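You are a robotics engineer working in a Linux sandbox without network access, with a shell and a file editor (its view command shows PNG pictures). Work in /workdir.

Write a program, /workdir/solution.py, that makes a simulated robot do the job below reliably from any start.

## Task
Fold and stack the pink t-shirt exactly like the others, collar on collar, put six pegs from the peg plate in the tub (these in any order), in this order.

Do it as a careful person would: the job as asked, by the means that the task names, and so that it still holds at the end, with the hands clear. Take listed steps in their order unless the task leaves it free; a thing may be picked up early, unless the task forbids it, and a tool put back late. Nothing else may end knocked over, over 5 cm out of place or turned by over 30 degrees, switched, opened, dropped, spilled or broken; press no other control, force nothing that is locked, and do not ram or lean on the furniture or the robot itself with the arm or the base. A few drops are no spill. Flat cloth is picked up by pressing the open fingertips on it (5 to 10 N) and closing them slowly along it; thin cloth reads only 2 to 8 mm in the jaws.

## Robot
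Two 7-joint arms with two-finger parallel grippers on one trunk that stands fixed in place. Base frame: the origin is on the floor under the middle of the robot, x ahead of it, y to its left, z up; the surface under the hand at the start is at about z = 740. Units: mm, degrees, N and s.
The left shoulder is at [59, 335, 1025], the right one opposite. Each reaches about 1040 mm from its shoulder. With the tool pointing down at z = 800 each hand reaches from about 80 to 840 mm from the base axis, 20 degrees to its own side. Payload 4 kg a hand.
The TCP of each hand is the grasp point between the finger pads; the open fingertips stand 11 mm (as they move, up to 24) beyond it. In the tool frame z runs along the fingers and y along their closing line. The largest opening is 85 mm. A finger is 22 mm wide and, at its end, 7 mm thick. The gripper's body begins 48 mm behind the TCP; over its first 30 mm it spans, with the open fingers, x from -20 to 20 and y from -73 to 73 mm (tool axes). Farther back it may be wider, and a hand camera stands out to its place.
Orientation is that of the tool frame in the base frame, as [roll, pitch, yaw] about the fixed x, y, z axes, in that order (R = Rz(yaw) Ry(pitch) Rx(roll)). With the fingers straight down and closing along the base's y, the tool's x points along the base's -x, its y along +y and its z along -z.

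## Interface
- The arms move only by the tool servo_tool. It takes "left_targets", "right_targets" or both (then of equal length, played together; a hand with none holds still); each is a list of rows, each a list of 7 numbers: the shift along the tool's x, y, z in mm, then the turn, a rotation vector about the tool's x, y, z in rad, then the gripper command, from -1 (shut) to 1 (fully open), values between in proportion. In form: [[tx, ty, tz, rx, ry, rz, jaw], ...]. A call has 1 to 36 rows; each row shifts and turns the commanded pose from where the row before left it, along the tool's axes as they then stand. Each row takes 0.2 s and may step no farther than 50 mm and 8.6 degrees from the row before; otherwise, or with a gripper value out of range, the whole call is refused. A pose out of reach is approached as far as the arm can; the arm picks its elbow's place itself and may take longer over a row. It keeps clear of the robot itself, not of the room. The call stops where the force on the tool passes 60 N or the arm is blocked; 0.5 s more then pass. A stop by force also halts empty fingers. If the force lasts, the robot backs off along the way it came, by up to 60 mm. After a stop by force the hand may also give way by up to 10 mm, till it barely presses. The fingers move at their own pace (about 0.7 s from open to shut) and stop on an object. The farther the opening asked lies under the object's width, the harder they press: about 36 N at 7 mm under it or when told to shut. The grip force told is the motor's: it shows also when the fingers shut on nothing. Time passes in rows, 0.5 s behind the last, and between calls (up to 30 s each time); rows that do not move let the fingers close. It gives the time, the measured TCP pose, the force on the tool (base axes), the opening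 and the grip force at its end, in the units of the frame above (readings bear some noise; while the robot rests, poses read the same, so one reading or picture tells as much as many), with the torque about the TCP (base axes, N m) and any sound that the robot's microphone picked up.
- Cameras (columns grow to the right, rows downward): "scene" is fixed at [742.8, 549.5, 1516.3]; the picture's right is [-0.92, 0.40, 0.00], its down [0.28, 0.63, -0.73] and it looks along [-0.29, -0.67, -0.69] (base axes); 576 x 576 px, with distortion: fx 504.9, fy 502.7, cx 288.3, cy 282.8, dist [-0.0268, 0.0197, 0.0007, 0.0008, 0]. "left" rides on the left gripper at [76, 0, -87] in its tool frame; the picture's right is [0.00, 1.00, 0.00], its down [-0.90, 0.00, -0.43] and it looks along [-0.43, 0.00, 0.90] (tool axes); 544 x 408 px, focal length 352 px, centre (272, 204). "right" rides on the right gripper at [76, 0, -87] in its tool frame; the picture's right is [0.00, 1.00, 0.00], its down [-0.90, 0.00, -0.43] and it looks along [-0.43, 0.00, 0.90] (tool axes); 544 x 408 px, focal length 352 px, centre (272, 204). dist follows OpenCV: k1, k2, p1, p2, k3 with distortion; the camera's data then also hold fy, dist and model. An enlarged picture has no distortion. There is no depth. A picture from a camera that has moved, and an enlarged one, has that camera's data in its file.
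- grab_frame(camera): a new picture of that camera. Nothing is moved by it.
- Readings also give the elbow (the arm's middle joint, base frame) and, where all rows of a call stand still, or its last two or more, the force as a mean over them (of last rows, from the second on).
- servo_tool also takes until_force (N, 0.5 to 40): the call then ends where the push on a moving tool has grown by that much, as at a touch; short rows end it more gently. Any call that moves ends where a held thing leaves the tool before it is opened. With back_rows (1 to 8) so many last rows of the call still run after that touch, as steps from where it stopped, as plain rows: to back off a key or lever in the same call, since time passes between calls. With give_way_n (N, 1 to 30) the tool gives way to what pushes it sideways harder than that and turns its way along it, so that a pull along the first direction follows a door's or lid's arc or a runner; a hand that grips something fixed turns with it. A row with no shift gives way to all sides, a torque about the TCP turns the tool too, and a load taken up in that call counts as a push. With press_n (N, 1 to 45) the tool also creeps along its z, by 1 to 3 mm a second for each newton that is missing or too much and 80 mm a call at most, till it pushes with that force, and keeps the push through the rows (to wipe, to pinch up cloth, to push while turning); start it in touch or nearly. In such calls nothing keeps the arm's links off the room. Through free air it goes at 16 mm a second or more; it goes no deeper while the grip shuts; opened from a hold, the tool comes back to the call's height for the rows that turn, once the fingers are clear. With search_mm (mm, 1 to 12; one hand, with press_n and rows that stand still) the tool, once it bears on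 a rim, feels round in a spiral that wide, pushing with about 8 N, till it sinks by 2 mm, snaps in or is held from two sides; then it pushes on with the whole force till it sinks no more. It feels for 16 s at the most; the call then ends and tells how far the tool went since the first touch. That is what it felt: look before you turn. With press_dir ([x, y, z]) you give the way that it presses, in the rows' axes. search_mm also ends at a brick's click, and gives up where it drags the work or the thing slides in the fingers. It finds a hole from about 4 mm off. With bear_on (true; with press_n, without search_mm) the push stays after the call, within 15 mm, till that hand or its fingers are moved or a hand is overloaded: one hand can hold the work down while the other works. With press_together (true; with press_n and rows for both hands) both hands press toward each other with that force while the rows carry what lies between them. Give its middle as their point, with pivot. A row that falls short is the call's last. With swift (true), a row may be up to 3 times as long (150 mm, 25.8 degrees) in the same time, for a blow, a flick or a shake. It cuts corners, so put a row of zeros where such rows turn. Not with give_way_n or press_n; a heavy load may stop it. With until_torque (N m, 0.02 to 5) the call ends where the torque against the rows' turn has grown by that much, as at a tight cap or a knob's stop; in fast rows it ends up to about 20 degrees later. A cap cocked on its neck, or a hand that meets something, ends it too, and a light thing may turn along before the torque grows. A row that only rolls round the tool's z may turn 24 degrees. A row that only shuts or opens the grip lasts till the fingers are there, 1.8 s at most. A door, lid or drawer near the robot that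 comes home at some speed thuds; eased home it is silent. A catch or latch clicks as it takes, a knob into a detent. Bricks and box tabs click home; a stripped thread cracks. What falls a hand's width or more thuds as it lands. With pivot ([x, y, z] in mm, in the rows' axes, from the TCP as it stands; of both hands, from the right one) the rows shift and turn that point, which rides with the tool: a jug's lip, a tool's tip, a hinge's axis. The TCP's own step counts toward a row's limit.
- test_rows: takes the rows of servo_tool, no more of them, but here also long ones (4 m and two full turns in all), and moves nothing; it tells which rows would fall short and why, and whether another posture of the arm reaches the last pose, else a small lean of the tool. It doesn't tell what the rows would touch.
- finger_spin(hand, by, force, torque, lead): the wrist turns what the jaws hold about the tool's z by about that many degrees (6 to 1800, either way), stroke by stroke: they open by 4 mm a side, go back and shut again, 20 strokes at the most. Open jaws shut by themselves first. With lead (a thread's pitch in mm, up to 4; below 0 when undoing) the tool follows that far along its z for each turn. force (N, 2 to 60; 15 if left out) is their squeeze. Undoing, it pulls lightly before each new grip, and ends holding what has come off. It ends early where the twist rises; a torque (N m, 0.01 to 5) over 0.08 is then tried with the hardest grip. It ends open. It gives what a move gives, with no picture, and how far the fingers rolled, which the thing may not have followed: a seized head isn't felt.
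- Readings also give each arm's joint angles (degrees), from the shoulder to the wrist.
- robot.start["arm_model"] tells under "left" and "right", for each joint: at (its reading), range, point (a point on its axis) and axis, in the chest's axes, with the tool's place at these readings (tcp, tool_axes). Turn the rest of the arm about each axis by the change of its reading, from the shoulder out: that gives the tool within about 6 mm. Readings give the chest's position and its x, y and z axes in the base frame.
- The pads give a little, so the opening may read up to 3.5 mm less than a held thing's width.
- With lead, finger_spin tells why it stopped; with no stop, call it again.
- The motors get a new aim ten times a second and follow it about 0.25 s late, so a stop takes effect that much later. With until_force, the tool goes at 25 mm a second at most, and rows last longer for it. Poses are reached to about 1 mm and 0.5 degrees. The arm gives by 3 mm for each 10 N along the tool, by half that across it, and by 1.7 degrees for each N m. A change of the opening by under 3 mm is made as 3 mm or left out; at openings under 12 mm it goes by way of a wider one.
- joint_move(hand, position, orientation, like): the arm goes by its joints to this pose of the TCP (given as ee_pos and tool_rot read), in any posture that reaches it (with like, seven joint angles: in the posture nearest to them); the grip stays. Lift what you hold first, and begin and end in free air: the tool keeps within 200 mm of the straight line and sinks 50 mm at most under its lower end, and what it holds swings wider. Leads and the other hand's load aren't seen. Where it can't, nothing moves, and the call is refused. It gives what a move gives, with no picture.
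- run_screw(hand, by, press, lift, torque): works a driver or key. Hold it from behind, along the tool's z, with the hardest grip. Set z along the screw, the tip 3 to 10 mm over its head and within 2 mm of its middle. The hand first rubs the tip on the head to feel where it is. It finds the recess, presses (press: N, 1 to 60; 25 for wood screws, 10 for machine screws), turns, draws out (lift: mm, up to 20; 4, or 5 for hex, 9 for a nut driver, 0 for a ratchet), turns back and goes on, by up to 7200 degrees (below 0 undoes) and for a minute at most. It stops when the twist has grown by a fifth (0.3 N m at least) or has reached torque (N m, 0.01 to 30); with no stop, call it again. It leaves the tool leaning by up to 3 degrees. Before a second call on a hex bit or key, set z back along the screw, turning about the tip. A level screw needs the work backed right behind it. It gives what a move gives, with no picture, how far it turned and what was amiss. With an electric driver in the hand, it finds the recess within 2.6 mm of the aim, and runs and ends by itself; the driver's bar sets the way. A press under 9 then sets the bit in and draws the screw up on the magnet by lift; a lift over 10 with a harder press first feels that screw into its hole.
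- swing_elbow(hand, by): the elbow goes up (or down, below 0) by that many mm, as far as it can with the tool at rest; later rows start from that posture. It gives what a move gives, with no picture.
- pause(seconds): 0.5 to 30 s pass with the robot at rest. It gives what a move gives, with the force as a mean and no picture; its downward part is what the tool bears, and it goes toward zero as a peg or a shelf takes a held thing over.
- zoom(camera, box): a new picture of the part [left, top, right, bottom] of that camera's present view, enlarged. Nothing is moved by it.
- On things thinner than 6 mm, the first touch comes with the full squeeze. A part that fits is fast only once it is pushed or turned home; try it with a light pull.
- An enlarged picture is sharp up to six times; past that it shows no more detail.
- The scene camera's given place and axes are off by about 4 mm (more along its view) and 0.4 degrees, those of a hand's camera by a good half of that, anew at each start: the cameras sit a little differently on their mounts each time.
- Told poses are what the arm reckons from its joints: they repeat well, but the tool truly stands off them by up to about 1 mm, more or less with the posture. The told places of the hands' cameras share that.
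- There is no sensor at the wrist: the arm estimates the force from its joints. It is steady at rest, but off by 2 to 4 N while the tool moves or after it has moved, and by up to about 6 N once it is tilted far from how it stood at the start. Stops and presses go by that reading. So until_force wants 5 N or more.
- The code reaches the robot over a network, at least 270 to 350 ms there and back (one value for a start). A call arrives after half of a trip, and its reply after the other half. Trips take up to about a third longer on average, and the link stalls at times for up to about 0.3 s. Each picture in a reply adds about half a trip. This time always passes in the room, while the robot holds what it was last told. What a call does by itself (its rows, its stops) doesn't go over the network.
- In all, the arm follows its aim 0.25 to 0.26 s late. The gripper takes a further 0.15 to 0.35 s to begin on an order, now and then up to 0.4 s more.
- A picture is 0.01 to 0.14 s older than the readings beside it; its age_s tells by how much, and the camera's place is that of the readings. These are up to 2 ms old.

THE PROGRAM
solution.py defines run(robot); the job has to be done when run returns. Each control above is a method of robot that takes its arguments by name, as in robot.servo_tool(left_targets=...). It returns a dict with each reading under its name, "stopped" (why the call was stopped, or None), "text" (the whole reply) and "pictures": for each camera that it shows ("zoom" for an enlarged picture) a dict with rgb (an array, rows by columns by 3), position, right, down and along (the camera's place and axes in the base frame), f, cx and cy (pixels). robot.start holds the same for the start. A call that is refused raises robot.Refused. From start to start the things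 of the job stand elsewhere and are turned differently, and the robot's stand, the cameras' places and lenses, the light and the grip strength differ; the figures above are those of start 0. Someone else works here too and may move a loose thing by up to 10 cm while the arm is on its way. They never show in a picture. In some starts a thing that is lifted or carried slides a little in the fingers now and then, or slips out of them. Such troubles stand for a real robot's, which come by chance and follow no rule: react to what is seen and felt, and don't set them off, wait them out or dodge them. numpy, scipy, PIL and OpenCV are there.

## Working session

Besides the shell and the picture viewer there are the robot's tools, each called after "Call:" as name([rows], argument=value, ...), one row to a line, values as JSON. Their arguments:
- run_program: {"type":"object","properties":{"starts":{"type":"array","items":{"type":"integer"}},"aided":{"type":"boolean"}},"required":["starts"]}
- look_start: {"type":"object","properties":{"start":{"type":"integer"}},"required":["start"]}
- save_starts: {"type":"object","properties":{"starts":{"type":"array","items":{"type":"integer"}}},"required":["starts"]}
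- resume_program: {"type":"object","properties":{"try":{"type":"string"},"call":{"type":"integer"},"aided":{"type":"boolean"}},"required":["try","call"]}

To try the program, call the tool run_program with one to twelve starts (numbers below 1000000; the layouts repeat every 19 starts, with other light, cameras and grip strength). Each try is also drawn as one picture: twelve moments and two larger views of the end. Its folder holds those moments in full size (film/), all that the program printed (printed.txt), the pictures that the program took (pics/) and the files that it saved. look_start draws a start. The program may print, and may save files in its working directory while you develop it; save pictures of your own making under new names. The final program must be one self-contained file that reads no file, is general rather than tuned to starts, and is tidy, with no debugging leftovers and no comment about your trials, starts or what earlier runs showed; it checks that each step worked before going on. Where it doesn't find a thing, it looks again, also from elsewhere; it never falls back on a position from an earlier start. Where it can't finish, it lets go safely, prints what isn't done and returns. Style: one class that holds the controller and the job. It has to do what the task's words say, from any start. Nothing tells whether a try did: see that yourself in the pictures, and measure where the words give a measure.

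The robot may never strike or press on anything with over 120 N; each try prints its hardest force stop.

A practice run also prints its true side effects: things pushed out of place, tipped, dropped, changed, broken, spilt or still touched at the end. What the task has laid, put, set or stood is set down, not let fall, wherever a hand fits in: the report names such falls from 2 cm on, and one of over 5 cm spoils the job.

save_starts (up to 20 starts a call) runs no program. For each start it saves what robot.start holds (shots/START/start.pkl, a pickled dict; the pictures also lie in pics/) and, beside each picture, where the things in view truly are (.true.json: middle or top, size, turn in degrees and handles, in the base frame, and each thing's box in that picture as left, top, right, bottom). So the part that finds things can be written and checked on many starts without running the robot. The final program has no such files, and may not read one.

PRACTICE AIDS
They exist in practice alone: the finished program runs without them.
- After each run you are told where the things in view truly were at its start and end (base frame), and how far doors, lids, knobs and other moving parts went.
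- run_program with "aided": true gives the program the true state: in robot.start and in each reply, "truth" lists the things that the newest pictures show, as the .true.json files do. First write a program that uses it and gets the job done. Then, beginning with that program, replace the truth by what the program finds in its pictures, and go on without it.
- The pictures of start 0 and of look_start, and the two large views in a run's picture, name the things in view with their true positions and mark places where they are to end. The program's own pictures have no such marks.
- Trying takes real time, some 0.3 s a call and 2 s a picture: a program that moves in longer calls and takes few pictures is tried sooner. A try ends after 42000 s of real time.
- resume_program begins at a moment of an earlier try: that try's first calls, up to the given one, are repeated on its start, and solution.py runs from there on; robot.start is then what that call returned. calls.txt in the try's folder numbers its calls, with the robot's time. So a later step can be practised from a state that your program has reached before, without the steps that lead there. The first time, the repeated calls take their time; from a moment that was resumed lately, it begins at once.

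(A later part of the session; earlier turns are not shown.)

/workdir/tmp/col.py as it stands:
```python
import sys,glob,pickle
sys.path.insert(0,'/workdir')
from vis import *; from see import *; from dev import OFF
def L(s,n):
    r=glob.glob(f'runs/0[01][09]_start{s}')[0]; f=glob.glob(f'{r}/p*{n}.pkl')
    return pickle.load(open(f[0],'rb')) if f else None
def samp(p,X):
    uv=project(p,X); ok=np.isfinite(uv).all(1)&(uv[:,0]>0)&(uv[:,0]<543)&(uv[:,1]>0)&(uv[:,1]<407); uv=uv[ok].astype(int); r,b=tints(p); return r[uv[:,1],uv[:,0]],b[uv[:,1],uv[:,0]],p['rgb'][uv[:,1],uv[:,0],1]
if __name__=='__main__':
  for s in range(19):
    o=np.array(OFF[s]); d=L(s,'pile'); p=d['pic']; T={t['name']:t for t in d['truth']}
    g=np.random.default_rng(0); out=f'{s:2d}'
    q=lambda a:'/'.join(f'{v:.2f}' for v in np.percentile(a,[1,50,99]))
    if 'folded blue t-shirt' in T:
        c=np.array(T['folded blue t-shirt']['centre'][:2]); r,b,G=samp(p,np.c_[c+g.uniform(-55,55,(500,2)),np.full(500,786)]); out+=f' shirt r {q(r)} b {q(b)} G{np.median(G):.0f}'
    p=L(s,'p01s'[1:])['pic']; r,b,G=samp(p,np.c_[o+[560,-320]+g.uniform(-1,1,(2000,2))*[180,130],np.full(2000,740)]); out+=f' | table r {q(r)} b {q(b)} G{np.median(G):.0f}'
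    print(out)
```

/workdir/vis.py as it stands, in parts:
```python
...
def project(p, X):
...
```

View /workdir/tmp/v.png

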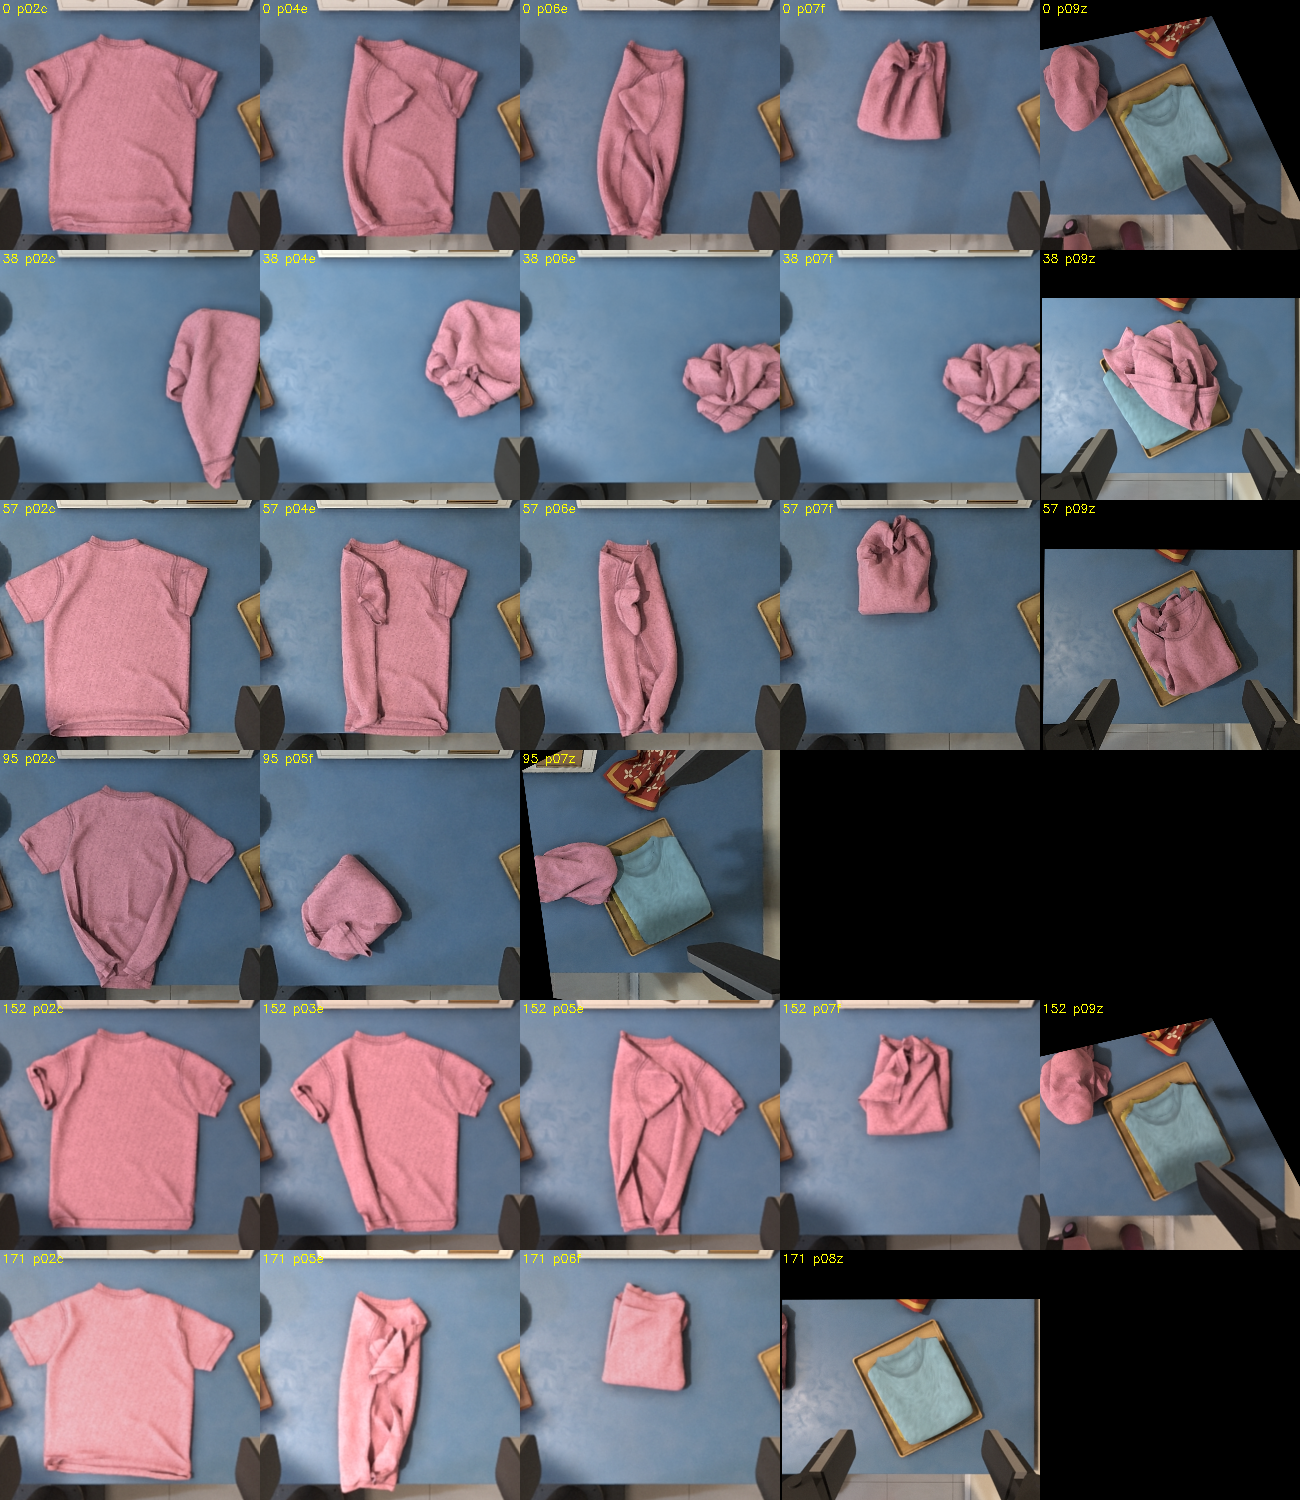

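```bash
cd /workdir; mkdir -p src; cat > src/a_head.py <<'E'
"""Folds the pink t-shirt, stacks it on the pile of folded shirts, then puts the six pegs in the tub.

The shirt is drawn out of its heap, spread by its sleeves, turned over by its hem so that it lies
flat on its front, folded in from both sides, folded in half, and laid on the pile collar up.
Lengths are in mm and angles in degrees, in the robot's base frame.
"""
import cv2
import numpy as np
from scipy import ndimage
from scipy.optimize import least_squares
from scipy.spatial import cKDTree
from scipy.spatial.transform import Rotation

HANDS = ("left", "right")
SIDE = {"left": 1, "right": -1}
SHOULDER = {"left": np.array([59.0, 335.0, 1025.0]), "right": np.array([59.0, -335.0, 1025.0])}
UPPER_ARM, FOREARM, WRIST_TO_TCP, TCP_TO_TIP = 421.0, 314.0, 310.0, 24.2

TABLE = 740.0
HEAP_TOP = TABLE + 111
PILE_TOP, PILE_WIDTH, PILE_LENGTH = TABLE + 46, 189.0, 229.0
TUB_FLOOR, TUB_RIM, TUB_RADIUS = TABLE + 4, TABLE + 75, 58.0
PEGS, PEG_FOOT, PEG_HEIGHT = 6, TABLE + 4, 16.0

# Half the outline of the flat shirt: u across from its middle, v down from the collar.
HALF_SHIRT = np.array([(0, 13), (51, 0), (62, 13), (135, 44), (247, 114), (198, 195), (162, 185), (162, 437), (0, 437)], float)
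SHIRT_LENGTH, SHIRT_WIDTH = 437.0, 324.0

MAP_ORIGIN, MAP_CELL, MAP_SHAPE = np.array([60.0, -1500.0]), 4.0, (290, 750)


class Mishap(Exception):
    """A step did not come out as it should."""


# ---------------------------------------------------------------- plane geometry

def unit(degrees):
    return np.stack([np.cos(np.radians(degrees)), np.sin(np.radians(degrees))], -1)


def bearing(vector):
    return float(np.degrees(np.arctan2(vector[1], vector[0])))


def wrap(degrees, period=360.0):
    return (degrees + period / 2) % period - period / 2


def norm(vectors):
    return np.linalg.norm(vectors, axis=-1)


def place(frame, points):
    """A frame is (x, y, bearing of v); its points are (u, v), with u a quarter turn clockwise from v."""
    return frame[:2] + np.asarray(points, float) @ unit(frame[2] - np.array([90, 0]))


def local(frame, points):
    return (np.asarray(points, float) - frame[:2]) @ unit(frame[2] - np.array([90, 0])).T


def heading(frame, way):
    return bearing(place(frame, way) - frame[:2])


def resample(ring, step):
    ring = np.vstack([ring, ring[:1]])
    way = np.r_[0, np.cumsum(norm(np.diff(ring, axis=0)))]
    at = np.arange(0, way[-1], step)
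    return np.c_[np.interp(at, way, ring[:, 0]), np.interp(at, way, ring[:, 1])]


def area(ring):
    return cv2.contourArea(ring.astype(np.float32))


def middle(ring):
    moments = cv2.moments(ring.astype(np.float32))
    return np.array([moments["m10"], moments["m01"]]) / moments["m00"]


def box(ring):
    """The smallest rectangle round a ring: middle, width, length and bearing of the length."""
    centre, (a, b), angle = cv2.minAreaRect(ring.astype(np.float32))
    return np.array(centre), min(a, b), max(a, b), angle if a > b else angle + 90


def corner(ring, way, among=None):
    """The ring's farthest point along `way`, and the unit vector from there into the ring."""
    tip = (ring if among is None else ring[among])[np.argmax((ring if among is None else ring[among]) @ way)]
    inward = ring[norm(ring - tip) < 35].mean(0) - tip
    return tip, inward / max(norm(inward), 1e-6)


def register(model, ring, frame):
    """Moves the frame till its model points lie on the ring. Also gives each point's distance from it."""
    tree = cKDTree(ring)
    for scale in (15.0, 3.0):
        fit = least_squares(lambda d: tree.query(place(frame + d - 100, model))[0], np.full(3, 100.0),
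                            loss="cauchy", f_scale=scale, diff_step=0.004, x_scale=[1, 1, 0.3], max_nfev=25)
        frame = frame + fit.x - 100
    return frame, tree.query(place(frame, model))[0]


SHIRT = resample(np.vstack([HALF_SHIRT, HALF_SHIRT[::-1] * [-1, 1]]), 8.0)


def fit_shirt(ring):
    tree = cKDTree(ring)
    frames = [np.r_[middle(ring) - middle(SHIRT)[1] * unit(turn), turn] for turn in range(0, 360, 10)]
    frames.sort(key=lambda frame: np.minimum(tree.query(place(frame, SHIRT))[0], 40).mean())
    return min((register(SHIRT, ring, frame) for frame in frames[:2]), key=lambda fit: np.minimum(fit[1], 40).mean())


E
cat > src/b_see.py <<'E'
# ---------------------------------------------------------------- pictures

def ground(picture, pixels, z):
    """Where the rays through these pixels (column, row) meet the level z."""
    flat = (np.asarray(pixels, float) + 0.5 - [picture["cx"], picture["cy"]]) / picture["f"]
    rays = flat[:, :1] * picture["right"] + flat[:, 1:] * picture["down"] + picture["along"]
    eye = np.asarray(picture["position"], float)
    return eye[:2] + rays[:, :2] * ((z - eye[2]) / np.minimum(rays[:, 2], -0.05))[:, None]


def sample(picture, layer, points, z):
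    """The values of a per-pixel layer at a grid of places (x, y) on the level z; 0 outside the picture."""
    rays = np.dstack([points, np.full(points.shape[:2], z)]) - picture["position"]
    scale = picture["f"] / np.maximum(rays @ picture["along"], 1e-3)
    columns = np.clip(rays @ picture["right"] * scale + picture["cx"] - 0.5, -9, 9999).astype(np.float32)
    rows = np.clip(rays @ picture["down"] * scale + picture["cy"] - 0.5, -9, 9999).astype(np.float32)
    return cv2.remap(layer.astype(np.float32), columns, rows, cv2.INTER_LINEAR)


def colours(picture):
    """Masks of the colours that matter, with the camera's cast judged from the blue table."""
    rgb = cv2.GaussianBlur(picture["rgb"].astype(np.float32), (0, 0), 0.7)
    red, green, blue = np.moveaxis(np.log(rgb + 4), -1, 0)
    warm, purple = red - blue, red + blue - 2 * green
    if (warm < -0.25).mean() > 0.05:
        purple = purple - np.clip(np.median(purple[warm < -0.25]), -0.12, 0.06)
    lit = rgb.max(-1) > 45
    masks = {
        "table": (warm < -0.15) & (np.abs(purple) < 0.085),
        "pink": (purple > 0.28) & (red - green < 0.95) & (red - green > 0.16) & (blue - green > -0.12),
        "cyan": (warm < -0.06) & (purple < -0.075) & lit,
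        "brown": (warm > 0.3) & (purple < 0.28),
        "yellow": (warm > 0.2) & (purple < -0.05 - 0.3 * warm) & lit,
        "white": (warm > -0.13) & (warm < 0.33) & (np.abs(purple) < 0.13) & (rgb.max(-1) > 70),
    }
    return {name: cv2.morphologyEx(mask.astype(np.uint8), cv2.MORPH_OPEN, np.ones((2, 2) if name == "yellow" else (3, 3)),
                                   anchor=(-1, -1)) > 0 if name != "yellow" else mask for name, mask in masks.items()}


def outlines(picture, mask, z):
    """The blobs of a mask as (outline on the level z, whether it is wholly in the picture), largest first."""
    found = []
    for pixels in cv2.findContours(mask.astype(np.uint8), cv2.RETR_EXTERNAL, cv2.CHAIN_APPROX_NONE)[0]:
        if cv2.contourArea(pixels) >= 40:
            pixels = pixels[:, 0]
            whole = pixels.min() > 1 and (pixels.max(0) < np.array(mask.shape[::-1]) - 2).all()
            smooth = ndimage.gaussian_filter1d(pixels.astype(float), 1.2, axis=0, mode="wrap")
            found.append((resample(ground(picture, smooth, z), 1.0), bool(whole)))
    return sorted(found, key=lambda blob: -area(blob[0]))


def find_pink(picture, z):
    blobs = outlines(picture, colours(picture)["pink"], z)
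    return blobs[0] if blobs and area(blobs[0][0]) > 6000 else (None, False)


def find_pile(picture):
    """The frame of the top shirt: its middle, with v toward its collar; and whether all of it is in view."""
    masks = colours(picture)
    for ring, whole in outlines(picture, masks["cyan"], PILE_TOP - 5):
        centre, width, length, along = box(ring)
        if area(ring) < 9000 or length > 1.25 * PILE_LENGTH:
            continue
        frame = np.r_[centre, along]
        shade = cv2.GaussianBlur(np.log(picture["rgb"][..., 1] + 4.0), (0, 0), 1.0)
        grid = np.stack(np.meshgrid(np.arange(-60, 61, 2.0), np.arange(25, 96, 2.0)), -1)
        creases = [np.abs(ndimage.gaussian_laplace(sample(picture, shade, place(frame, end * grid), PILE_TOP), 2.0)).mean()
                   for end in (1, -1)]
        frame[2] = wrap(along + (180 if creases[1] > creases[0] else 0))
        return frame, whole and area(ring) > 0.8 * PILE_WIDTH * PILE_LENGTH
    return None, False


def find_tub(picture):
    """The middle of the tub's rim. Its edge away from the camera is always the rim's own."""
    for ring, whole in outlines(picture, colours(picture)["white"], TUB_RIM):
        ring = resample(cv2.convexHull(ring.astype(np.float32))[:, 0].astype(float), 2.0)
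        centre, width, length, _ = box(ring)
        if not (whole and abs(width - 2 * TUB_RADIUS) < 14 and length < 3.2 * TUB_RADIUS):
            continue
        away = centre - picture["position"][:2]
        rim = ring if norm(away) < 50 else ring[(ring - centre) @ away > 0]
        fit = least_squares(lambda c: norm(rim - c) - TUB_RADIUS, centre, loss="soft_l1")
        if np.abs(fit.fun).mean() < 2.5:
            return fit.x
    return None


def find_pegs(picture):
    """Yellow things of a peg's size, as (middle, bearing of the length)."""
    pegs = []
    for ring, whole in outlines(picture, colours(picture)["yellow"], PEG_FOOT + PEG_HEIGHT - 3):
        centre, width, length, along = box(ring)
        if whole and 62 < length < 92 and 11 < width < 36:
            pegs.append((centre, along))
    return pegs


E
cat > tmp/t1.py <<'E'
import sys,glob,pickle,json
sys.path.insert(0,'/workdir'); sys.path.insert(0,'/workdir/tmp')
from col import L,OFF
exec(open('src/a_head.py').read()+open('src/b_see.py').read())
np.set_printoptions(precision=0,suppress=True)
for s in range(19):
    D={n:L(s,n) for n in ['00s','01s','03s','pile','patch','pegs']}; D={k:v for k,v in D.items() if v}
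    T={}
    for d in D.values():
        for t in d['truth']: T.setdefault(t['name'],t)
    out=f'{s:2d} heap'
    for n,d in D.items():
        r,w=find_pink(d['pic'],790)
        if w: out+=f" {n}{middle(r)-T['pink t-shirt']['centre'][:2]}a{area(r)/1000:.0f}"
    out+='\n   pile'; b=T['folded blue t-shirt']; F=np.r_[b['centre'][:2],b['yaw']+90]
    for n,d in D.items():
        f,w=find_pile(d['pic'])
        if f is not None: out+=f" {n}{'W' if w else ''}{np.r_[local(F,f[:2]),wrap(f[2]-F[2])]}"
    out+='\n   tub'
    for n,d in D.items():
        f=find_tub(d['pic'])
        if f is not None: out+=f" {n}{f-T['tub']['top'][:2]}"
    P=[t for t in D['pegs']['truth'] if t['name']=='peg']; out+=f' | pegs {len(P)}:'
    for c,a in find_pegs(D['pegs']['pic']):
        t=min(P,key=lambda t:norm(c-t['centre'][:2])); out+=f" {np.r_[local(np.r_[t['centre'][:2],t['yaw']],c),wrap(a-t['yaw'],180)]}"
    print(out.replace('. ',' ').replace('.]',']').replace('  ',' '))
E
python3 tmp/t1.py
```

```text
 0 heap 00s[-16 20]a29 01s[-21 -7]a27
  pile 03s[-1 -2 2] pile[-2 -4 -0] patch[ -2  1 -178]
  tub 00s[1 0] 01s[-2 -0] patch[-3 -1] pegs[-2 1] | pegs 6: [-1 0 -1] [ 0 -1 0] [ 3 -0 2] [-0 -1 2] [-1 -0 1] [-1 0 -4]
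 1 heap 01s[-16 -4]a26
  pile 01s[-57 -7 180] 03sW[-0 -4 1] pileW[-1 -3 1] patchW[ 2 -6 2]
  tub 00s[1 7] 01s[-2 2] patch[-0 3] pegs[-1 -0] | pegs 6: [ 1 3 -1] [-1 -3 0] [ 1 3 -2] [-3 -3 -2] [2 3 1] [-2 -4 0]
 2 heap 00s[-17 19]a28 01s[-14 -9]a24
  pile 01s[ -35  3 -167] 03s[-4 -0 1] pile[ -3  -1 -180] patch[-7 -4 1]
  tub 00s[-4 2] 01s[1 4] patch[1 5] pegs[0 3] | pegs 6: [-5 1 -0] [6 0 3] [-4 0 0] [6 0 5] [-2 0 2] [ 1 -0 -3]
 3 heap 00s[-16 16]a28 01s[-19 -17]a24
  pile 01s[ -27  -4 -179] 03s[ 4 -3 2] pileW[ 2 -3 0] patchW[ 3 -3 2]
  tub 00s[ 1 -4] 01s[0 1] patch[1 1] pegs[ 1 -1] | pegs 6: [ 1 -0 0] [-2 0 -1] [ 1 -1 1] [-3 0 -3] [-1 2 0] [ 1 -2 2]
 4 heap 00s[-13 13]a24
  pile 01s[ -9  2 -176] 03s[20 8 -7] pileW[ 4 -3 1] patchW[ 7 -0 3]
  tub 00s[-0 -0] patch[-3 -6] pegs[-3 -3] | pegs 6: [-2 2 -1] [-0 -2 -0] [-2 2 -5] [-3 -1 -4] [2 2 0] [-2 -2 -1]
 5 heap 00s[-19 10]a26
  pile 01s[-2 -8 0] 03s[ -2 -1 178] pileW[-2 -7 -0] patch[-1 -8 2]
  tub 00s[-0 3] patch[-3 3] pegs[-1 1] | pegs 6: [-1 -1 -3] [-1 0 2] [-2 0 -1] [-1 -1 -4] [ 4 -2 3] [-3 0 -3]
 6 heap 01s[-24 -0]a27
  pile 03sW[ 5 -5 1] pileW[ 1 -3 1] patchW[ 7 -2 3]
  tub 01s[ 0 -1] patch[-2 2] pegs[ 1 -2] | pegs 6: [ 6 -3 4] [-6 3 -5] [-4 3 -5] [ 2 -4 -2] [ 4 -4 1] [-5 2 -3]
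 7 heap 00s[-13  8]a26
  pile 01s[ 1 -5 2] 03s[ 58 -3 177] pile[ 2 -4 -0] patch[ 6 -7 2]
  tub 00s[ 2 -3] patch[-4 -5] pegs[ 2 -1] | pegs 6: [4 2 5] [-2 -2 -3] [-4 -2 -6] [3 1 2] [-1 1 -4] [-1 -2 -1]
 8 heap 00s[-20 14]a27 01s[-18 -14]a27
  pile 01s[ 35  44 -134] 03sW[-0 -2 -0] pileW[-1 -1 -0] patch[-0 -3 0]
  tub 00s[-1 -4] 01s[-2 1] patch[-2 0] pegs[-1 -0] | pegs 6: [ 2 -3 -0] [-3 2 -0] [ 2 -3 0] [ 4 -4 4] [-2 3 0] [-4 4 -5]
 9 heap 00s[-15 17]a27 01s[-14 -14]a26
  pile 01s[-41 35 169] 03s[1 3 1] pileW[-0 -0 0] patch[-11  1  0]
  tub 00s[-0 -0] 01s[ 1 -3] patch[-1 -3] pegs[-1 2] | pegs 6: [ 4 -2 1] [-1 2 -0] [-0 -3 -3] [ 2 -2 1] [2 2 3]
10 heap 00s[-15 -0]a26
  pile 01s[-5 6 1] pile[-5 -2 1] patch[-5 -2 0]
  tub 00s[ 0 -2] pegs[ 1 -3] | pegs 6: [-4 0 -1] [4 0 5] [ 3 -1 0] [-3 0 1] [ 3 -0 -1] [-2 1 1]
11 heap 01s[-19  6]a26 03s[-16 -18]a28
  pile 03s[  3  2 -177] pileW[ 1 -2 1] patch[ 3 -1 3]
  tub 01s[ 2 -4] 03s[ 2 -1] patch[ 1 -1] pegs[ 2 -3] | pegs 6: [-4 -1 -5] [ 3 -1 2] [3 0 2] [-2 -0 0] [ 2 -0 0] [-5 -0 -4]
12 heap 00s[-15 13]a28 01s[-16 -10]a26
  pile 01s[ -39  1 -165] 03s[1 1 2] pile[2 0 1] patch[ 0 -3 3]
  tub 00s[-1 -8] 01s[ 0 -1] patch[-1 -3] pegs[-2 -0] | pegs 6: [-3 -1 -1] [ 1 -0 1] [ 0 -1 1] [2 0 4] [-2 -1 -5] [3 1 5]
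13 heap 00s[-13 19]a29 01s[-18 -7]a27
  pile 01s[-61 25 152] 03sW[-2 -4 1] pileW[-3 -5 -0] patchW[-1 -3 2]
  tub 00s[-0 -2] 01s[-3 1] patch[-3 1] pegs[-3 -1] | pegs 6: [ 2 2 -1] [-3 -2 -0] [-2 -2 -0] [-0 2 -6] [ 3 0 -1] [-5 -2 -2]
14 heap 00s[-17 16]a28 01s[-20 -13]a27
  pile 01s[ -23  -4 -176] 03sW[-0 -2 2] pileW[-0 -2 2] patch[-1 -2 2]
  tub 00s[ 2 -3] 01s[-1 2] patch[-1 2] pegs[2 2] | pegs 6: [-5 0 -4] [ 2 -1 -0] [-1 -0 1] [-1 1 -4] [-1 -1 0] [-2 -0 -4]
15 heap 00s[-24 18]a27 01s[-25 -14]a28
  pile 01s[ -2  -6 -179] 03s[-1 -5 1] pile[-2 -4 0] patch[-1 -5 3]
  tub 00s[-3 -0] 01s[-5 -0] patch[-5 1] pegs[-3 1] | pegs 6: [-1 1 -5] [ 0 1 -3] [ 1 -1 4] [-3 -2 -0] [-1 -1 3] [3 1 0]
16 heap 00s[-18 16]a27 01s[ -8 -11]a27
  pile 01s[ 23  68 -121] 03sW[-2 -0 1] pile[ -4  1 -180] patch[3 1 2]
  tub 00s[-2 -3] 01s[5 7] patch[8 6] pegs[8 2] | pegs 6: [-2 1 -3] [ 1 -2 -1] [3 3 6] [-0 -3 -3] [-0 -3 -5] [-1 2 -1]
17 heap 00s[-16 12]a30 01s[-24 -12]a26
  pile 01s[-57 32 146] 03sW[ 4 -4 2] pileW[ 1 -5 0] patch[ 4 -1 2]
  tub 00s[ 1 -2] 01s[-3 -5] patch[-4 -5] pegs[-2 -3] | pegs 6: [ 0 2 -1] [ 1 -1 4] [ 1 1 -1] [-4 -2 -2] [ 0 2 -2] [-3 -1 -1]
18 heap 00s[-15 15]a28 01s[-17 -6]a27
  pile 01s[-40 14 161] 03sW[-2 -5 1] pileW[-3 -3 1] patchW[ 3 -0 2]
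  tub 00s[ 2 -1] 01s[0 4] patch[0 4] pegs[2 2] | pegs 6: [-3 -2 -1] [ 0 2 -2] [-4 -3 -2] [5 3 5] [-2 -3 -1] [ 1 3 -2]
```

```bash
cd /workdir; cat > tmp/t2.py <<'E'
import sys,glob,pickle,json
sys.path.insert(0,'/workdir'); sys.path.insert(0,'/workdir/tmp')
from col import L,OFF
from vis import project
exec(open('src/a_head.py').read()+open('src/b_see.py').read())
ims=[]
for s in [9,2,6,16,17,10]:
    d=L(s,'pegs'); p=d['pic']; P=np.array([t['centre'] for t in d['truth'] if t['name']=='peg']); c=project(p,P.mean(0)).astype(int); m=colours(p)
    cut=lambda im:cv2.resize(np.pad(im,((200,200),(200,200),(0,0)))[c[1]+120:c[1]+280,c[0]+90:c[0]+310],None,fx=1.7,fy=1.7)
    ims.append(np.hstack([cut(p['rgb'][:,:,::-1]),cut(np.dstack([m['white'],m['yellow'],m['brown']]).astype(np.uint8)*255)]))
cv2.imwrite('tmp/v.png',np.vstack([np.hstack(ims[k:k+2]) for k in range(0,6,2)]))
E
python3 tmp/t2.py
```

```text
(no output)
```

View /workdir/tmp/v.png

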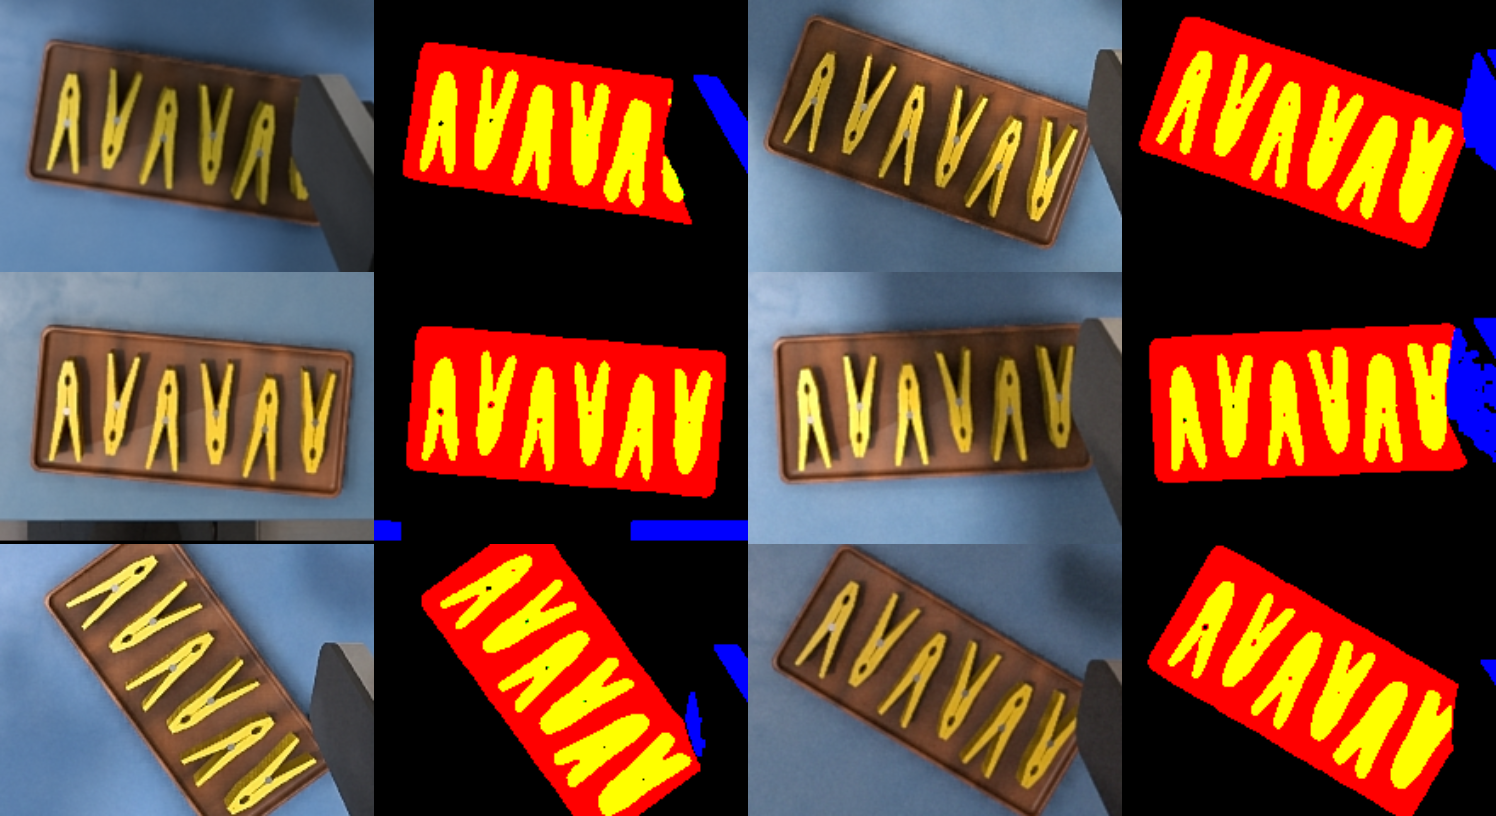

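```bash
cd /workdir; grep -h -o "stopped[^;]*;\|the held.*\|.\{30\}left the tool.\{40\}" runs/00[678]*/log.txt | sed 's/[0-9]\+/N/g' | sort | uniq -c | sort -rn | head; python3 - <<'E'
s=open('src/b_see.py').read()
i=s.index('    return {name: cv2.morph'); j=s.index('def outlines')
s=s[:i]+'''    return {name: mask if name == "yellow" else ndimage.binary_opening(mask, border_value=1) for name, mask in masks.items()}


'''+s[j:]
i=s.index('def find_pile')
s=s[:i]+'''def find_pile(picture):
    """The frame of the top shirt (its middle, with v toward the collar), and whether all of it is in view."""
    cyan = colours(picture)["cyan"]
    for ring, whole in outlines(picture, cyan, PILE_TOP - 5):
        centre, width, length, along = box(ring)
        if area(ring) < 9000 or length > 1.25 * PILE_LENGTH:
            continue
        grid = np.stack(np.meshgrid(np.arange(-60, 61, 2.0), np.arange(25, 96, 2.0)), -1)
        shade = cv2.GaussianBlur(np.log(picture["rgb"][..., 1] + 4.0), (0, 0), 1.0)
        creases = []
        for end in (grid, -grid):
            points = place(np.r_[centre, along], end)
            inside = ndimage.binary_erosion(sample(picture, cyan, points, PILE_TOP) > 0.5, iterations=6, border_value=1)
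            lines = np.abs(ndimage.gaussian_laplace(sample(picture, shade, points, PILE_TOP), 2.0))
            creases.append((lines * inside).sum() / (inside.sum() + 1))
        frame = np.r_[centre, wrap(along + (180 if creases[1] > creases[0] else 0))]
        return frame, whole and area(ring) > 0.75 * PILE_WIDTH * PILE_LENGTH
    return None, False


def find_tub(picture):
    """The middle of the tub's rim: a circle that is white just inside and not just outside."""
    steps = np.arange(-600, 601, 2.0)
    grid = np.stack(np.meshgrid(steps, steps, indexing="ij"), -1) + np.asarray(picture["position"][:2])
    white = sample(picture, colours(picture)["white"], grid, TUB_RIM)
    radii = 2 * np.hypot(*np.mgrid[-36:37, -36:37]) - TUB_RADIUS
    inner, outer = (radii > -7) & (radii < 0), (radii > 1) & (radii < 8)
    score = cv2.filter2D(white, -1, (inner / inner.sum() - outer / outer.sum()).astype(np.float32))
    best = np.unravel_index(np.argmax(score), score.shape)
    if score[best] < 0.4:
        return None
    return grid[(score > 0.9 * score[best]) & (norm(grid - grid[best]) < 12)].mean(0)


def find_pegs(picture):
    """Yellow things of a peg's size, each as a frame with v along it."""
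    pegs = []
    for ring, whole in outlines(picture, colours(picture)["yellow"], PEG_FOOT + 0.6 * PEG_HEIGHT):
        hull = resample(cv2.convexHull(ring.astype(np.float32))[:, 0].astype(float), 1.0)
        if not whole or len(hull) < 130:
            continue
        moments = cv2.moments(hull.astype(np.float32))
        frame = np.r_[middle(hull), bearing((moments["mu20"] - moments["mu02"], 2 * moments["mu11"])) / 2]
        u, v = local(frame, hull).T
        if 62 < np.ptp(v) < 92 and 11 < np.ptp(u) < 38:
            pegs.append(np.r_[place(frame, (0, (v.min() + v.max()) / 2)), frame[2]])
    return pegs


'''
open('src/b_see.py','w').write(s)
t=open('tmp/t1.py').read().replace("for c,a in find_pegs(D['pegs']['pic']):","for f in find_pegs(D['pegs']['pic']):\n        c,a=f[:2],f[2]").replace("find_pink(d['pic'],790)","find_pink(d['pic'],765)")
t=t.replace("    print(out","    out+=' far '+' '.join(f\"{n}:{sum(min(norm(f[:2]-t['centre'][:2]) for t in P)<15 for f in find_pegs(d['pic']))}/{len(find_pegs(d['pic']))}\" for n,d in D.items())\n    print(out")
open('tmp/t1.py','w').write(t)
E
python3 tmp/t1.py
```

```text
     13 stopped in row N (left hand): the force on the tool changed by as much as was asked;
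      7 stopped in row N (right hand): the force on the tool changed by as much as was asked;
      5 stopped in row N (right hand): the held thing left the tool;
      1 stopped in row N (left hand): the arm was blocked (arm near the other arm);
 0 heap
  pile
  tub 00s[1 0] 01s[-2 -1] patch[-3 -1] pegs[-2 0] | pegs 6: [1 1 0] [-1 -2 -1] [ 2 0 -0] [-1 -1 -0] [-2 -1 -0] [ 1 0 -0] far 00s:3/3 01s:2/2 03s:0/1 pile:0/0 patch:6/6 pegs:6/6
 1 heap
  pile
  tub 00s[1 7] 01s[-2 1] patch[-0 2] pegs[-2 -1] | pegs 6: [ 2 3 -0] [-1 -4 0] [3 4 0] [-3 -4 -1] [ 1 4 -0] [-2 -5 -0] far 00s:2/2 01s:4/4 03s:0/1 pile:0/0 patch:6/6 pegs:6/6
 2 heap
  pile
  tub 00s[-4 2] 01s[0 4] patch[1 5] pegs[-0 3] | pegs 6: [-4 0 1] [4 1 0] [-3 -1 0] [3 0 1] [-3 -1 1] [3 1 1] far 00s:0/0 01s:5/5 03s:0/1 pile:0/0 patch:5/5 pegs:6/6
 3 heap
  pile
  tub 00s[ 1 -4] 01s[0 1] patch[1 2] pegs[ 0 -2] | pegs 6: [ 3 -1 1] [-2 1 1] [ 1 -1 1] [-1 1 1] [-0 2 0] [ 1 -2 0] far 00s:1/1 01s:4/4 03s:0/0 pile:0/0 patch:6/6 pegs:6/6
 4 heap
  pile
  tub 00s[ 1 -1] patch[-2 -5] pegs[-1 -3] | pegs 6: [0 1 1] [-1 -2 0] [1 1 0] [-2 -1 0] [ 1 1 -1] [-1 -1 0] far 00s:6/6 01s:0/0 03s:0/0 pile:0/0 patch:6/6 pegs:6/6
 5 heap
  pile
  tub 00s[-1 3] patch[-2 3] pegs[-2 1] | pegs 6: [ 1 -0 -1] [-2 -0 -0] [-1 -1 -0] [ 1 -0 -0] [ 2 -0 -0] [-2 -0 0] far 00s:6/6 01s:1/1 03s:0/0 pile:0/0 patch:6/6 pegs:6/6
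 6 heap
  pile
  tub 00s[-406 214] 01s[-0 -2] 03s[-6 -7] patch[-1 1] pegs[-1 -1] | pegs 6: [ 4 -5 0] [-4 3 -0] [-1 4 -1] [ 3 -5 -1] [ 3 -5 -0] [-3 4 -0] far 00s:2/2 01s:6/6 03s:2/2 pile:0/0 patch:4/4 pegs:6/6
 7 heap
  pile
  tub 00s[ 1 -1] 01s[ -3 -11] patch[-5 -5] pegs[1 0] | pegs 6: [2 0 0] [-1 -1 0] [-1 -1 -0] [ 2 0 -0] [ 0 -0 -0] [-0 -0 0] far 00s:6/6 01s:0/0 03s:0/0 pile:0/0 patch:5/5 pegs:6/6
 8 heap
  pile
  tub 00s[-1 -3] 01s[-2 1] patch[-2 0] pegs[-2 1] | pegs 6: [ 4 -4 1] [-3 3 1] [ 2 -4 1] [ 2 -5 0] [-2 4 0] [-1 5 0] far 00s:4/4 01s:3/3 03s:0/0 pile:0/0 patch:5/5 pegs:6/6
 9 heap
  pile
  tub 00s[-0 -0] 01s[ 1 -3] patch[-0 -3] pegs[-1 2] | pegs 6: [ 2 -1 1] [-0 2 0] [ 1 -1 1] [ 1 -1 -1] [-0 1 -0] far 00s:0/0 01s:3/3 03s:0/0 pile:0/0 patch:6/6 pegs:5/5
10 heap
  pile
  tub 00s[-1 -2] pegs[-1 -2] | pegs 6: [-4 1 1] [ 4 -0 4] [ 4 -2 1] [-4 1 0] [ 4 -1 0] [-3 1 -0] far 00s:4/4 01s:0/0 03s:0/0 pile:0/0 patch:0/0 pegs:6/6
11 heap
  pile
  tub 00s[-313 300] 01s[ 0 -2] 03s[ 1 -2] patch[ 0 -2] pegs[ 1 -2] | pegs 6: [-1 -0 -0] [ 3 -2 0] [ 2 -1 0] [-2 1 1] [ 2 -1 0] [-2 1 0] far 00s:0/0 01s:6/6 03s:0/0 pile:0/0 patch:5/5 pegs:6/6
12 heap
  pile
  tub 00s[-0 -8] 01s[ 0 -2] patch[-1 -3] pegs[-2 0] | pegs 6: [-1 -0 1] [-0 -1 -1] [-1 -0 -0] [-0 -1 -0] [-0 -1 -0] [ 0 -1 1] far 00s:3/3 01s:2/2 03s:0/1 pile:0/0 patch:5/5 pegs:6/6
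13 heap
  pile
  tub 00s[-0 -1] 01s[-3 -1] patch[-3 0] pegs[-3 -1] | pegs 6: [ 3 2 -1] [-4 -2 -1] [-3 -2 -1] [ 4 2 -0] [ 4 1 -0] [-3 -2 0] far 00s:2/2 01s:1/1 03s:0/0 pile:0/0 patch:6/6 pegs:6/6
14 heap
  pile
  tub 00s[ 2 -3] 01s[-1 1] patch[-2 2] pegs[0 3] | pegs 6: [-1 -0 1] [ 1 -0 1] [-1 -1 0] [1 1 0] [-1 -2 -0] [0 0 0] far 00s:2/2 01s:2/2 03s:0/0 pile:0/0 patch:6/6 pegs:6/6
15 heap
  pile
  tub 00s[-3 0] 01s[-5 -1] patch[-4 0] pegs[-4 0] | pegs 6: [ 3 2 -0] [4 2 1] [-2 -1 -0] [-4 -2 -0] [-3 -3 -1] [ 3 2 -0] far 00s:3/3 01s:0/0 03s:0/0 pile:0/0 patch:5/5 pegs:6/6
16 heap
  pile
  tub 00s[-2 -2] 01s[5 7] patch[8 6] pegs[6 1] | pegs 6: [1 0 1] [ 1 -1 1] [1 2 1] [ 1 -2 -0] [ 3 -2 -1] [-1 1 -0] far 00s:1/1 01s:3/3 03s:0/0 pile:0/0 patch:3/3 pegs:6/6
17 heap
  pile
  tub 00s[ 0 -2] 01s[-3 -5] patch[-3 -5] pegs[-2 -2] | pegs 6: [2 2 0] [-2 -2 -0] [ 2 1 -0] [-3 -2 -0] [2 2 0] [-3 -1 -0] far 00s:3/3 01s:6/7 03s:0/0 pile:0/0 patch:4/4 pegs:6/6
18 heap
  pile
  tub 00s[ 2 -2] 01s[-1 2] patch[0 3] pegs[1 2] | pegs 6: [-0 -2 0] [-0 2 0] [-1 -3 1] [ 1 3 -0] [-1 -4 0] [2 3 1] far 00s:1/1 01s:3/3 03s:0/0 pile:0/0 patch:6/6 pegs:6/6
```

```bash
cd /workdir; python3 - <<'E'
s=open('src/b_see.py').read()
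s=s.replace('''    return {name: mask if name == "yellow" else ndimage.binary_opening(mask, border_value=1) for name, mask in masks.items()}''','''    return {name: mask if name == "yellow" else ndimage.binary_opening(mask) for name, mask in masks.items()}''')
s=s.replace("whole = pixels.min() > 1 and (pixels.max(0) < np.array(mask.shape[::-1]) - 2).all()","whole = pixels.min() > 2 and (pixels.max(0) < np.array(mask.shape[::-1]) - 3).all()")
open('src/b_see.py','w').write(s)
t=open('tmp/t1.py').read().replace("open('src/b_see.py').read())","open('src/b_see.py').read().replace('    if score[best] < 0.4:','    global SC; SC=score[best]\\n    if score[best] < 0.3:'))").replace("""{f-T['tub']['top'][:2]}\"""","""{norm(f-T['tub']['top'][:2]):.0f}@{SC:.2f}\"""").replace(' {n}{norm',' {n}:{norm')
t=t.replace("    print(out","    out=out.split('| pegs')[0]\n    print(out")
open('tmp/t1.py','w').write(t)
E
python3 tmp/t1.py
```

```text
 0 heap 00s[-2 4]a31 01s[-7 0]a29
  pile 03sW[-1 -3 2] pileW[-2 -4 0] patch[-2 1 2]
  tub 00s:1@0.70 01s:2@0.70 03s:1089@0.35 patch:4@0.66 pegs:2@0.98 
 1 heap 01s[-6 2]a28
  pile 01s[-57 -7 -0] 03sW[-1 -5 0] pileW[-1 -3 1] patchW[ 2 -6 2]
  tub 00s:7@0.69 01s:3@0.78 03s:1041@0.30 patch:3@0.69 pegs:2@0.94 
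 2 heap 00s[-6 5]a30 01s[-3 0]a27
  pile 01s[-35  3 13] 03sW[-4 -0 1] pileW[-3 -1 -0] patchW[-7 -4 1]
  tub 00s:4@0.70 01s:4@0.71 03s:313@0.34 patch:5@0.67 pegs:3@0.96 
 3 heap 00s[-3 3]a30 01s[-5 -5]a27
  pile 01s[-27 -4  1] 03sW[ 4 -3 2] pileW[ 1 -3 0] patchW[ 3 -3 2]
  tub 00s:4@0.65 01s:1@0.63 03s:339@0.33 patch:2@0.63 pegs:2@0.91 
 4 heap 00s[-4 6]a26
  pile 01s[-10  2  4] 03s[22 8 -7] pileW[ 4 -2 1] patchW[ 7 -1 3]
  tub 00s:2@0.88 03s:1169@0.33 patch:5@0.69 pegs:3@0.87 
 5 heap 00s[-6 8]a28
  pile 01s[-2 -8 0] 03s[ -2 -2 178] pileW[-1 -6 0] patch[-1 -8 2]
  tub 00s:3@0.88 01s:351@0.39 03s:608@0.35 patch:4@0.67 pegs:2@0.96 
 6 heap 01s[-7 2]a29
  pile 03sW[ 5 -5 1] pileW[ 1 -3 1] patchW[ 7 -2 3]
  tub 00s:458@0.44 01s:2@0.65 03s:8@0.44 patch:2@0.61 pegs:1@0.83 
 7 heap 00s[-3 4]a28
  pile 01s[ 1 -5 2] 03s[58 -3 -3] pileW[ 4 -3 1] patchW[ 6 -7 2]
  tub 00s:2@0.77 01s:11@0.45 03s:1309@0.32 patch:7@0.77 pegs:1@0.90 
 8 heap 00s[-7 6]a29 01s[-5 -0]a30
  pile 01s[ 35  44 -134] 03sW[-0 -2 -0] pileW[-1 -1 -0] patchW[ 1 -2 2]
  tub 00s:3@0.65 01s:2@0.75 03s:935@0.32 patch:2@0.77 pegs:2@0.89 
 9 heap 00s[-4 5]a29 01s[-3 -3]a28
  pile 01s[-41 35 -11] 03s[1 3 1] pileW[-0 -0 0] patch[-12  1 -0]
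  tub 00s:0@0.70 01s:3@0.86 patch:3@0.81 pegs:2@0.97 
10 heap 00s[-6 1]a28
  pile 01s[-5 7 1] pileW[-5 -2 1] patchW[-5 -2 0]
  tub 00s:3@0.85 01s:1028@0.36 pegs:2@0.86 
11 heap 01s[-6 3]a28 03s[-2 -5]a30
  pile 03s[3 2 3] pileW[ 1 -2 1] patchW[ 3 -1 3]
  tub 00s:433@0.48 01s:2@0.78 03s:2@0.58 patch:2@0.60 pegs:2@0.86 
12 heap 00s[-3 -2]a31 01s[-5 -2]a28
  pile 01s[-39  1 15] 03sW[1 1 1] pileW[2 0 1] patchW[ 0 -3 3]
  tub 00s:8@0.67 01s:2@0.77 03s:1050@0.37 patch:4@0.70 pegs:2@0.96 
13 heap 00s[-1 4]a31 01s[-7 0]a29
  pile 01s[-61 25 -28] 03sW[-2 -3 0] pileW[-2 -5 -0] patchW[-1 -3 2]
  tub 00s:1@0.65 01s:4@0.73 03s:307@0.38 patch:3@0.65 pegs:3@0.96 
14 heap 00s[-3 5]a30 01s[-6 -1]a29
  pile 01s[-24 -4  4] 03sW[-0 -2 2] pileW[-1 -2 1] patch[-1 -2 2]
  tub 00s:4@0.60 01s:1@0.68 03s:1110@0.32 patch:3@0.70 pegs:3@0.88 
15 heap 00s[-8 7]a29 01s[-10 -2]a30
  pile 01s[-2 -6 1] 03sW[-2 -6 -0] pileW[-2 -4 1] patchW[-1 -4 3]
  tub 00s:3@0.70 01s:5@0.65 03s:1200@0.33 patch:5@0.66 pegs:4@0.95 
16 heap 00s[-8 5]a29 01s[3 1]a29
  pile 01s[23 68 59] 03sW[-2 -0 1] pileW[-4 1 0] patchW[3 2 0]
  tub 00s:3@0.73 01s:9@0.63 patch:9@0.62 pegs:6@0.84 
17 heap 00s[-0 -3]a32 01s[-9 -4]a28
  pile 01s[-57 32 -34] 03sW[ 3 -5 2] pileW[ 1 -5 1] patch[ 4 -1 2]
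  tub 00s:2@0.67 01s:6@0.74 03s:1144@0.33 patch:6@0.69 pegs:3@0.96 
18 heap 00s[-1 2]a30 01s[-4 3]a29
  pile 01s[-40 14 -19] 03sW[-2 -5 0] pileW[-3 -3 1] patchW[ 3 -0 2]
  tub 00s:3@0.71 01s:3@0.74 03s:1054@0.30 patch:3@0.70 pegs:2@0.86 
```

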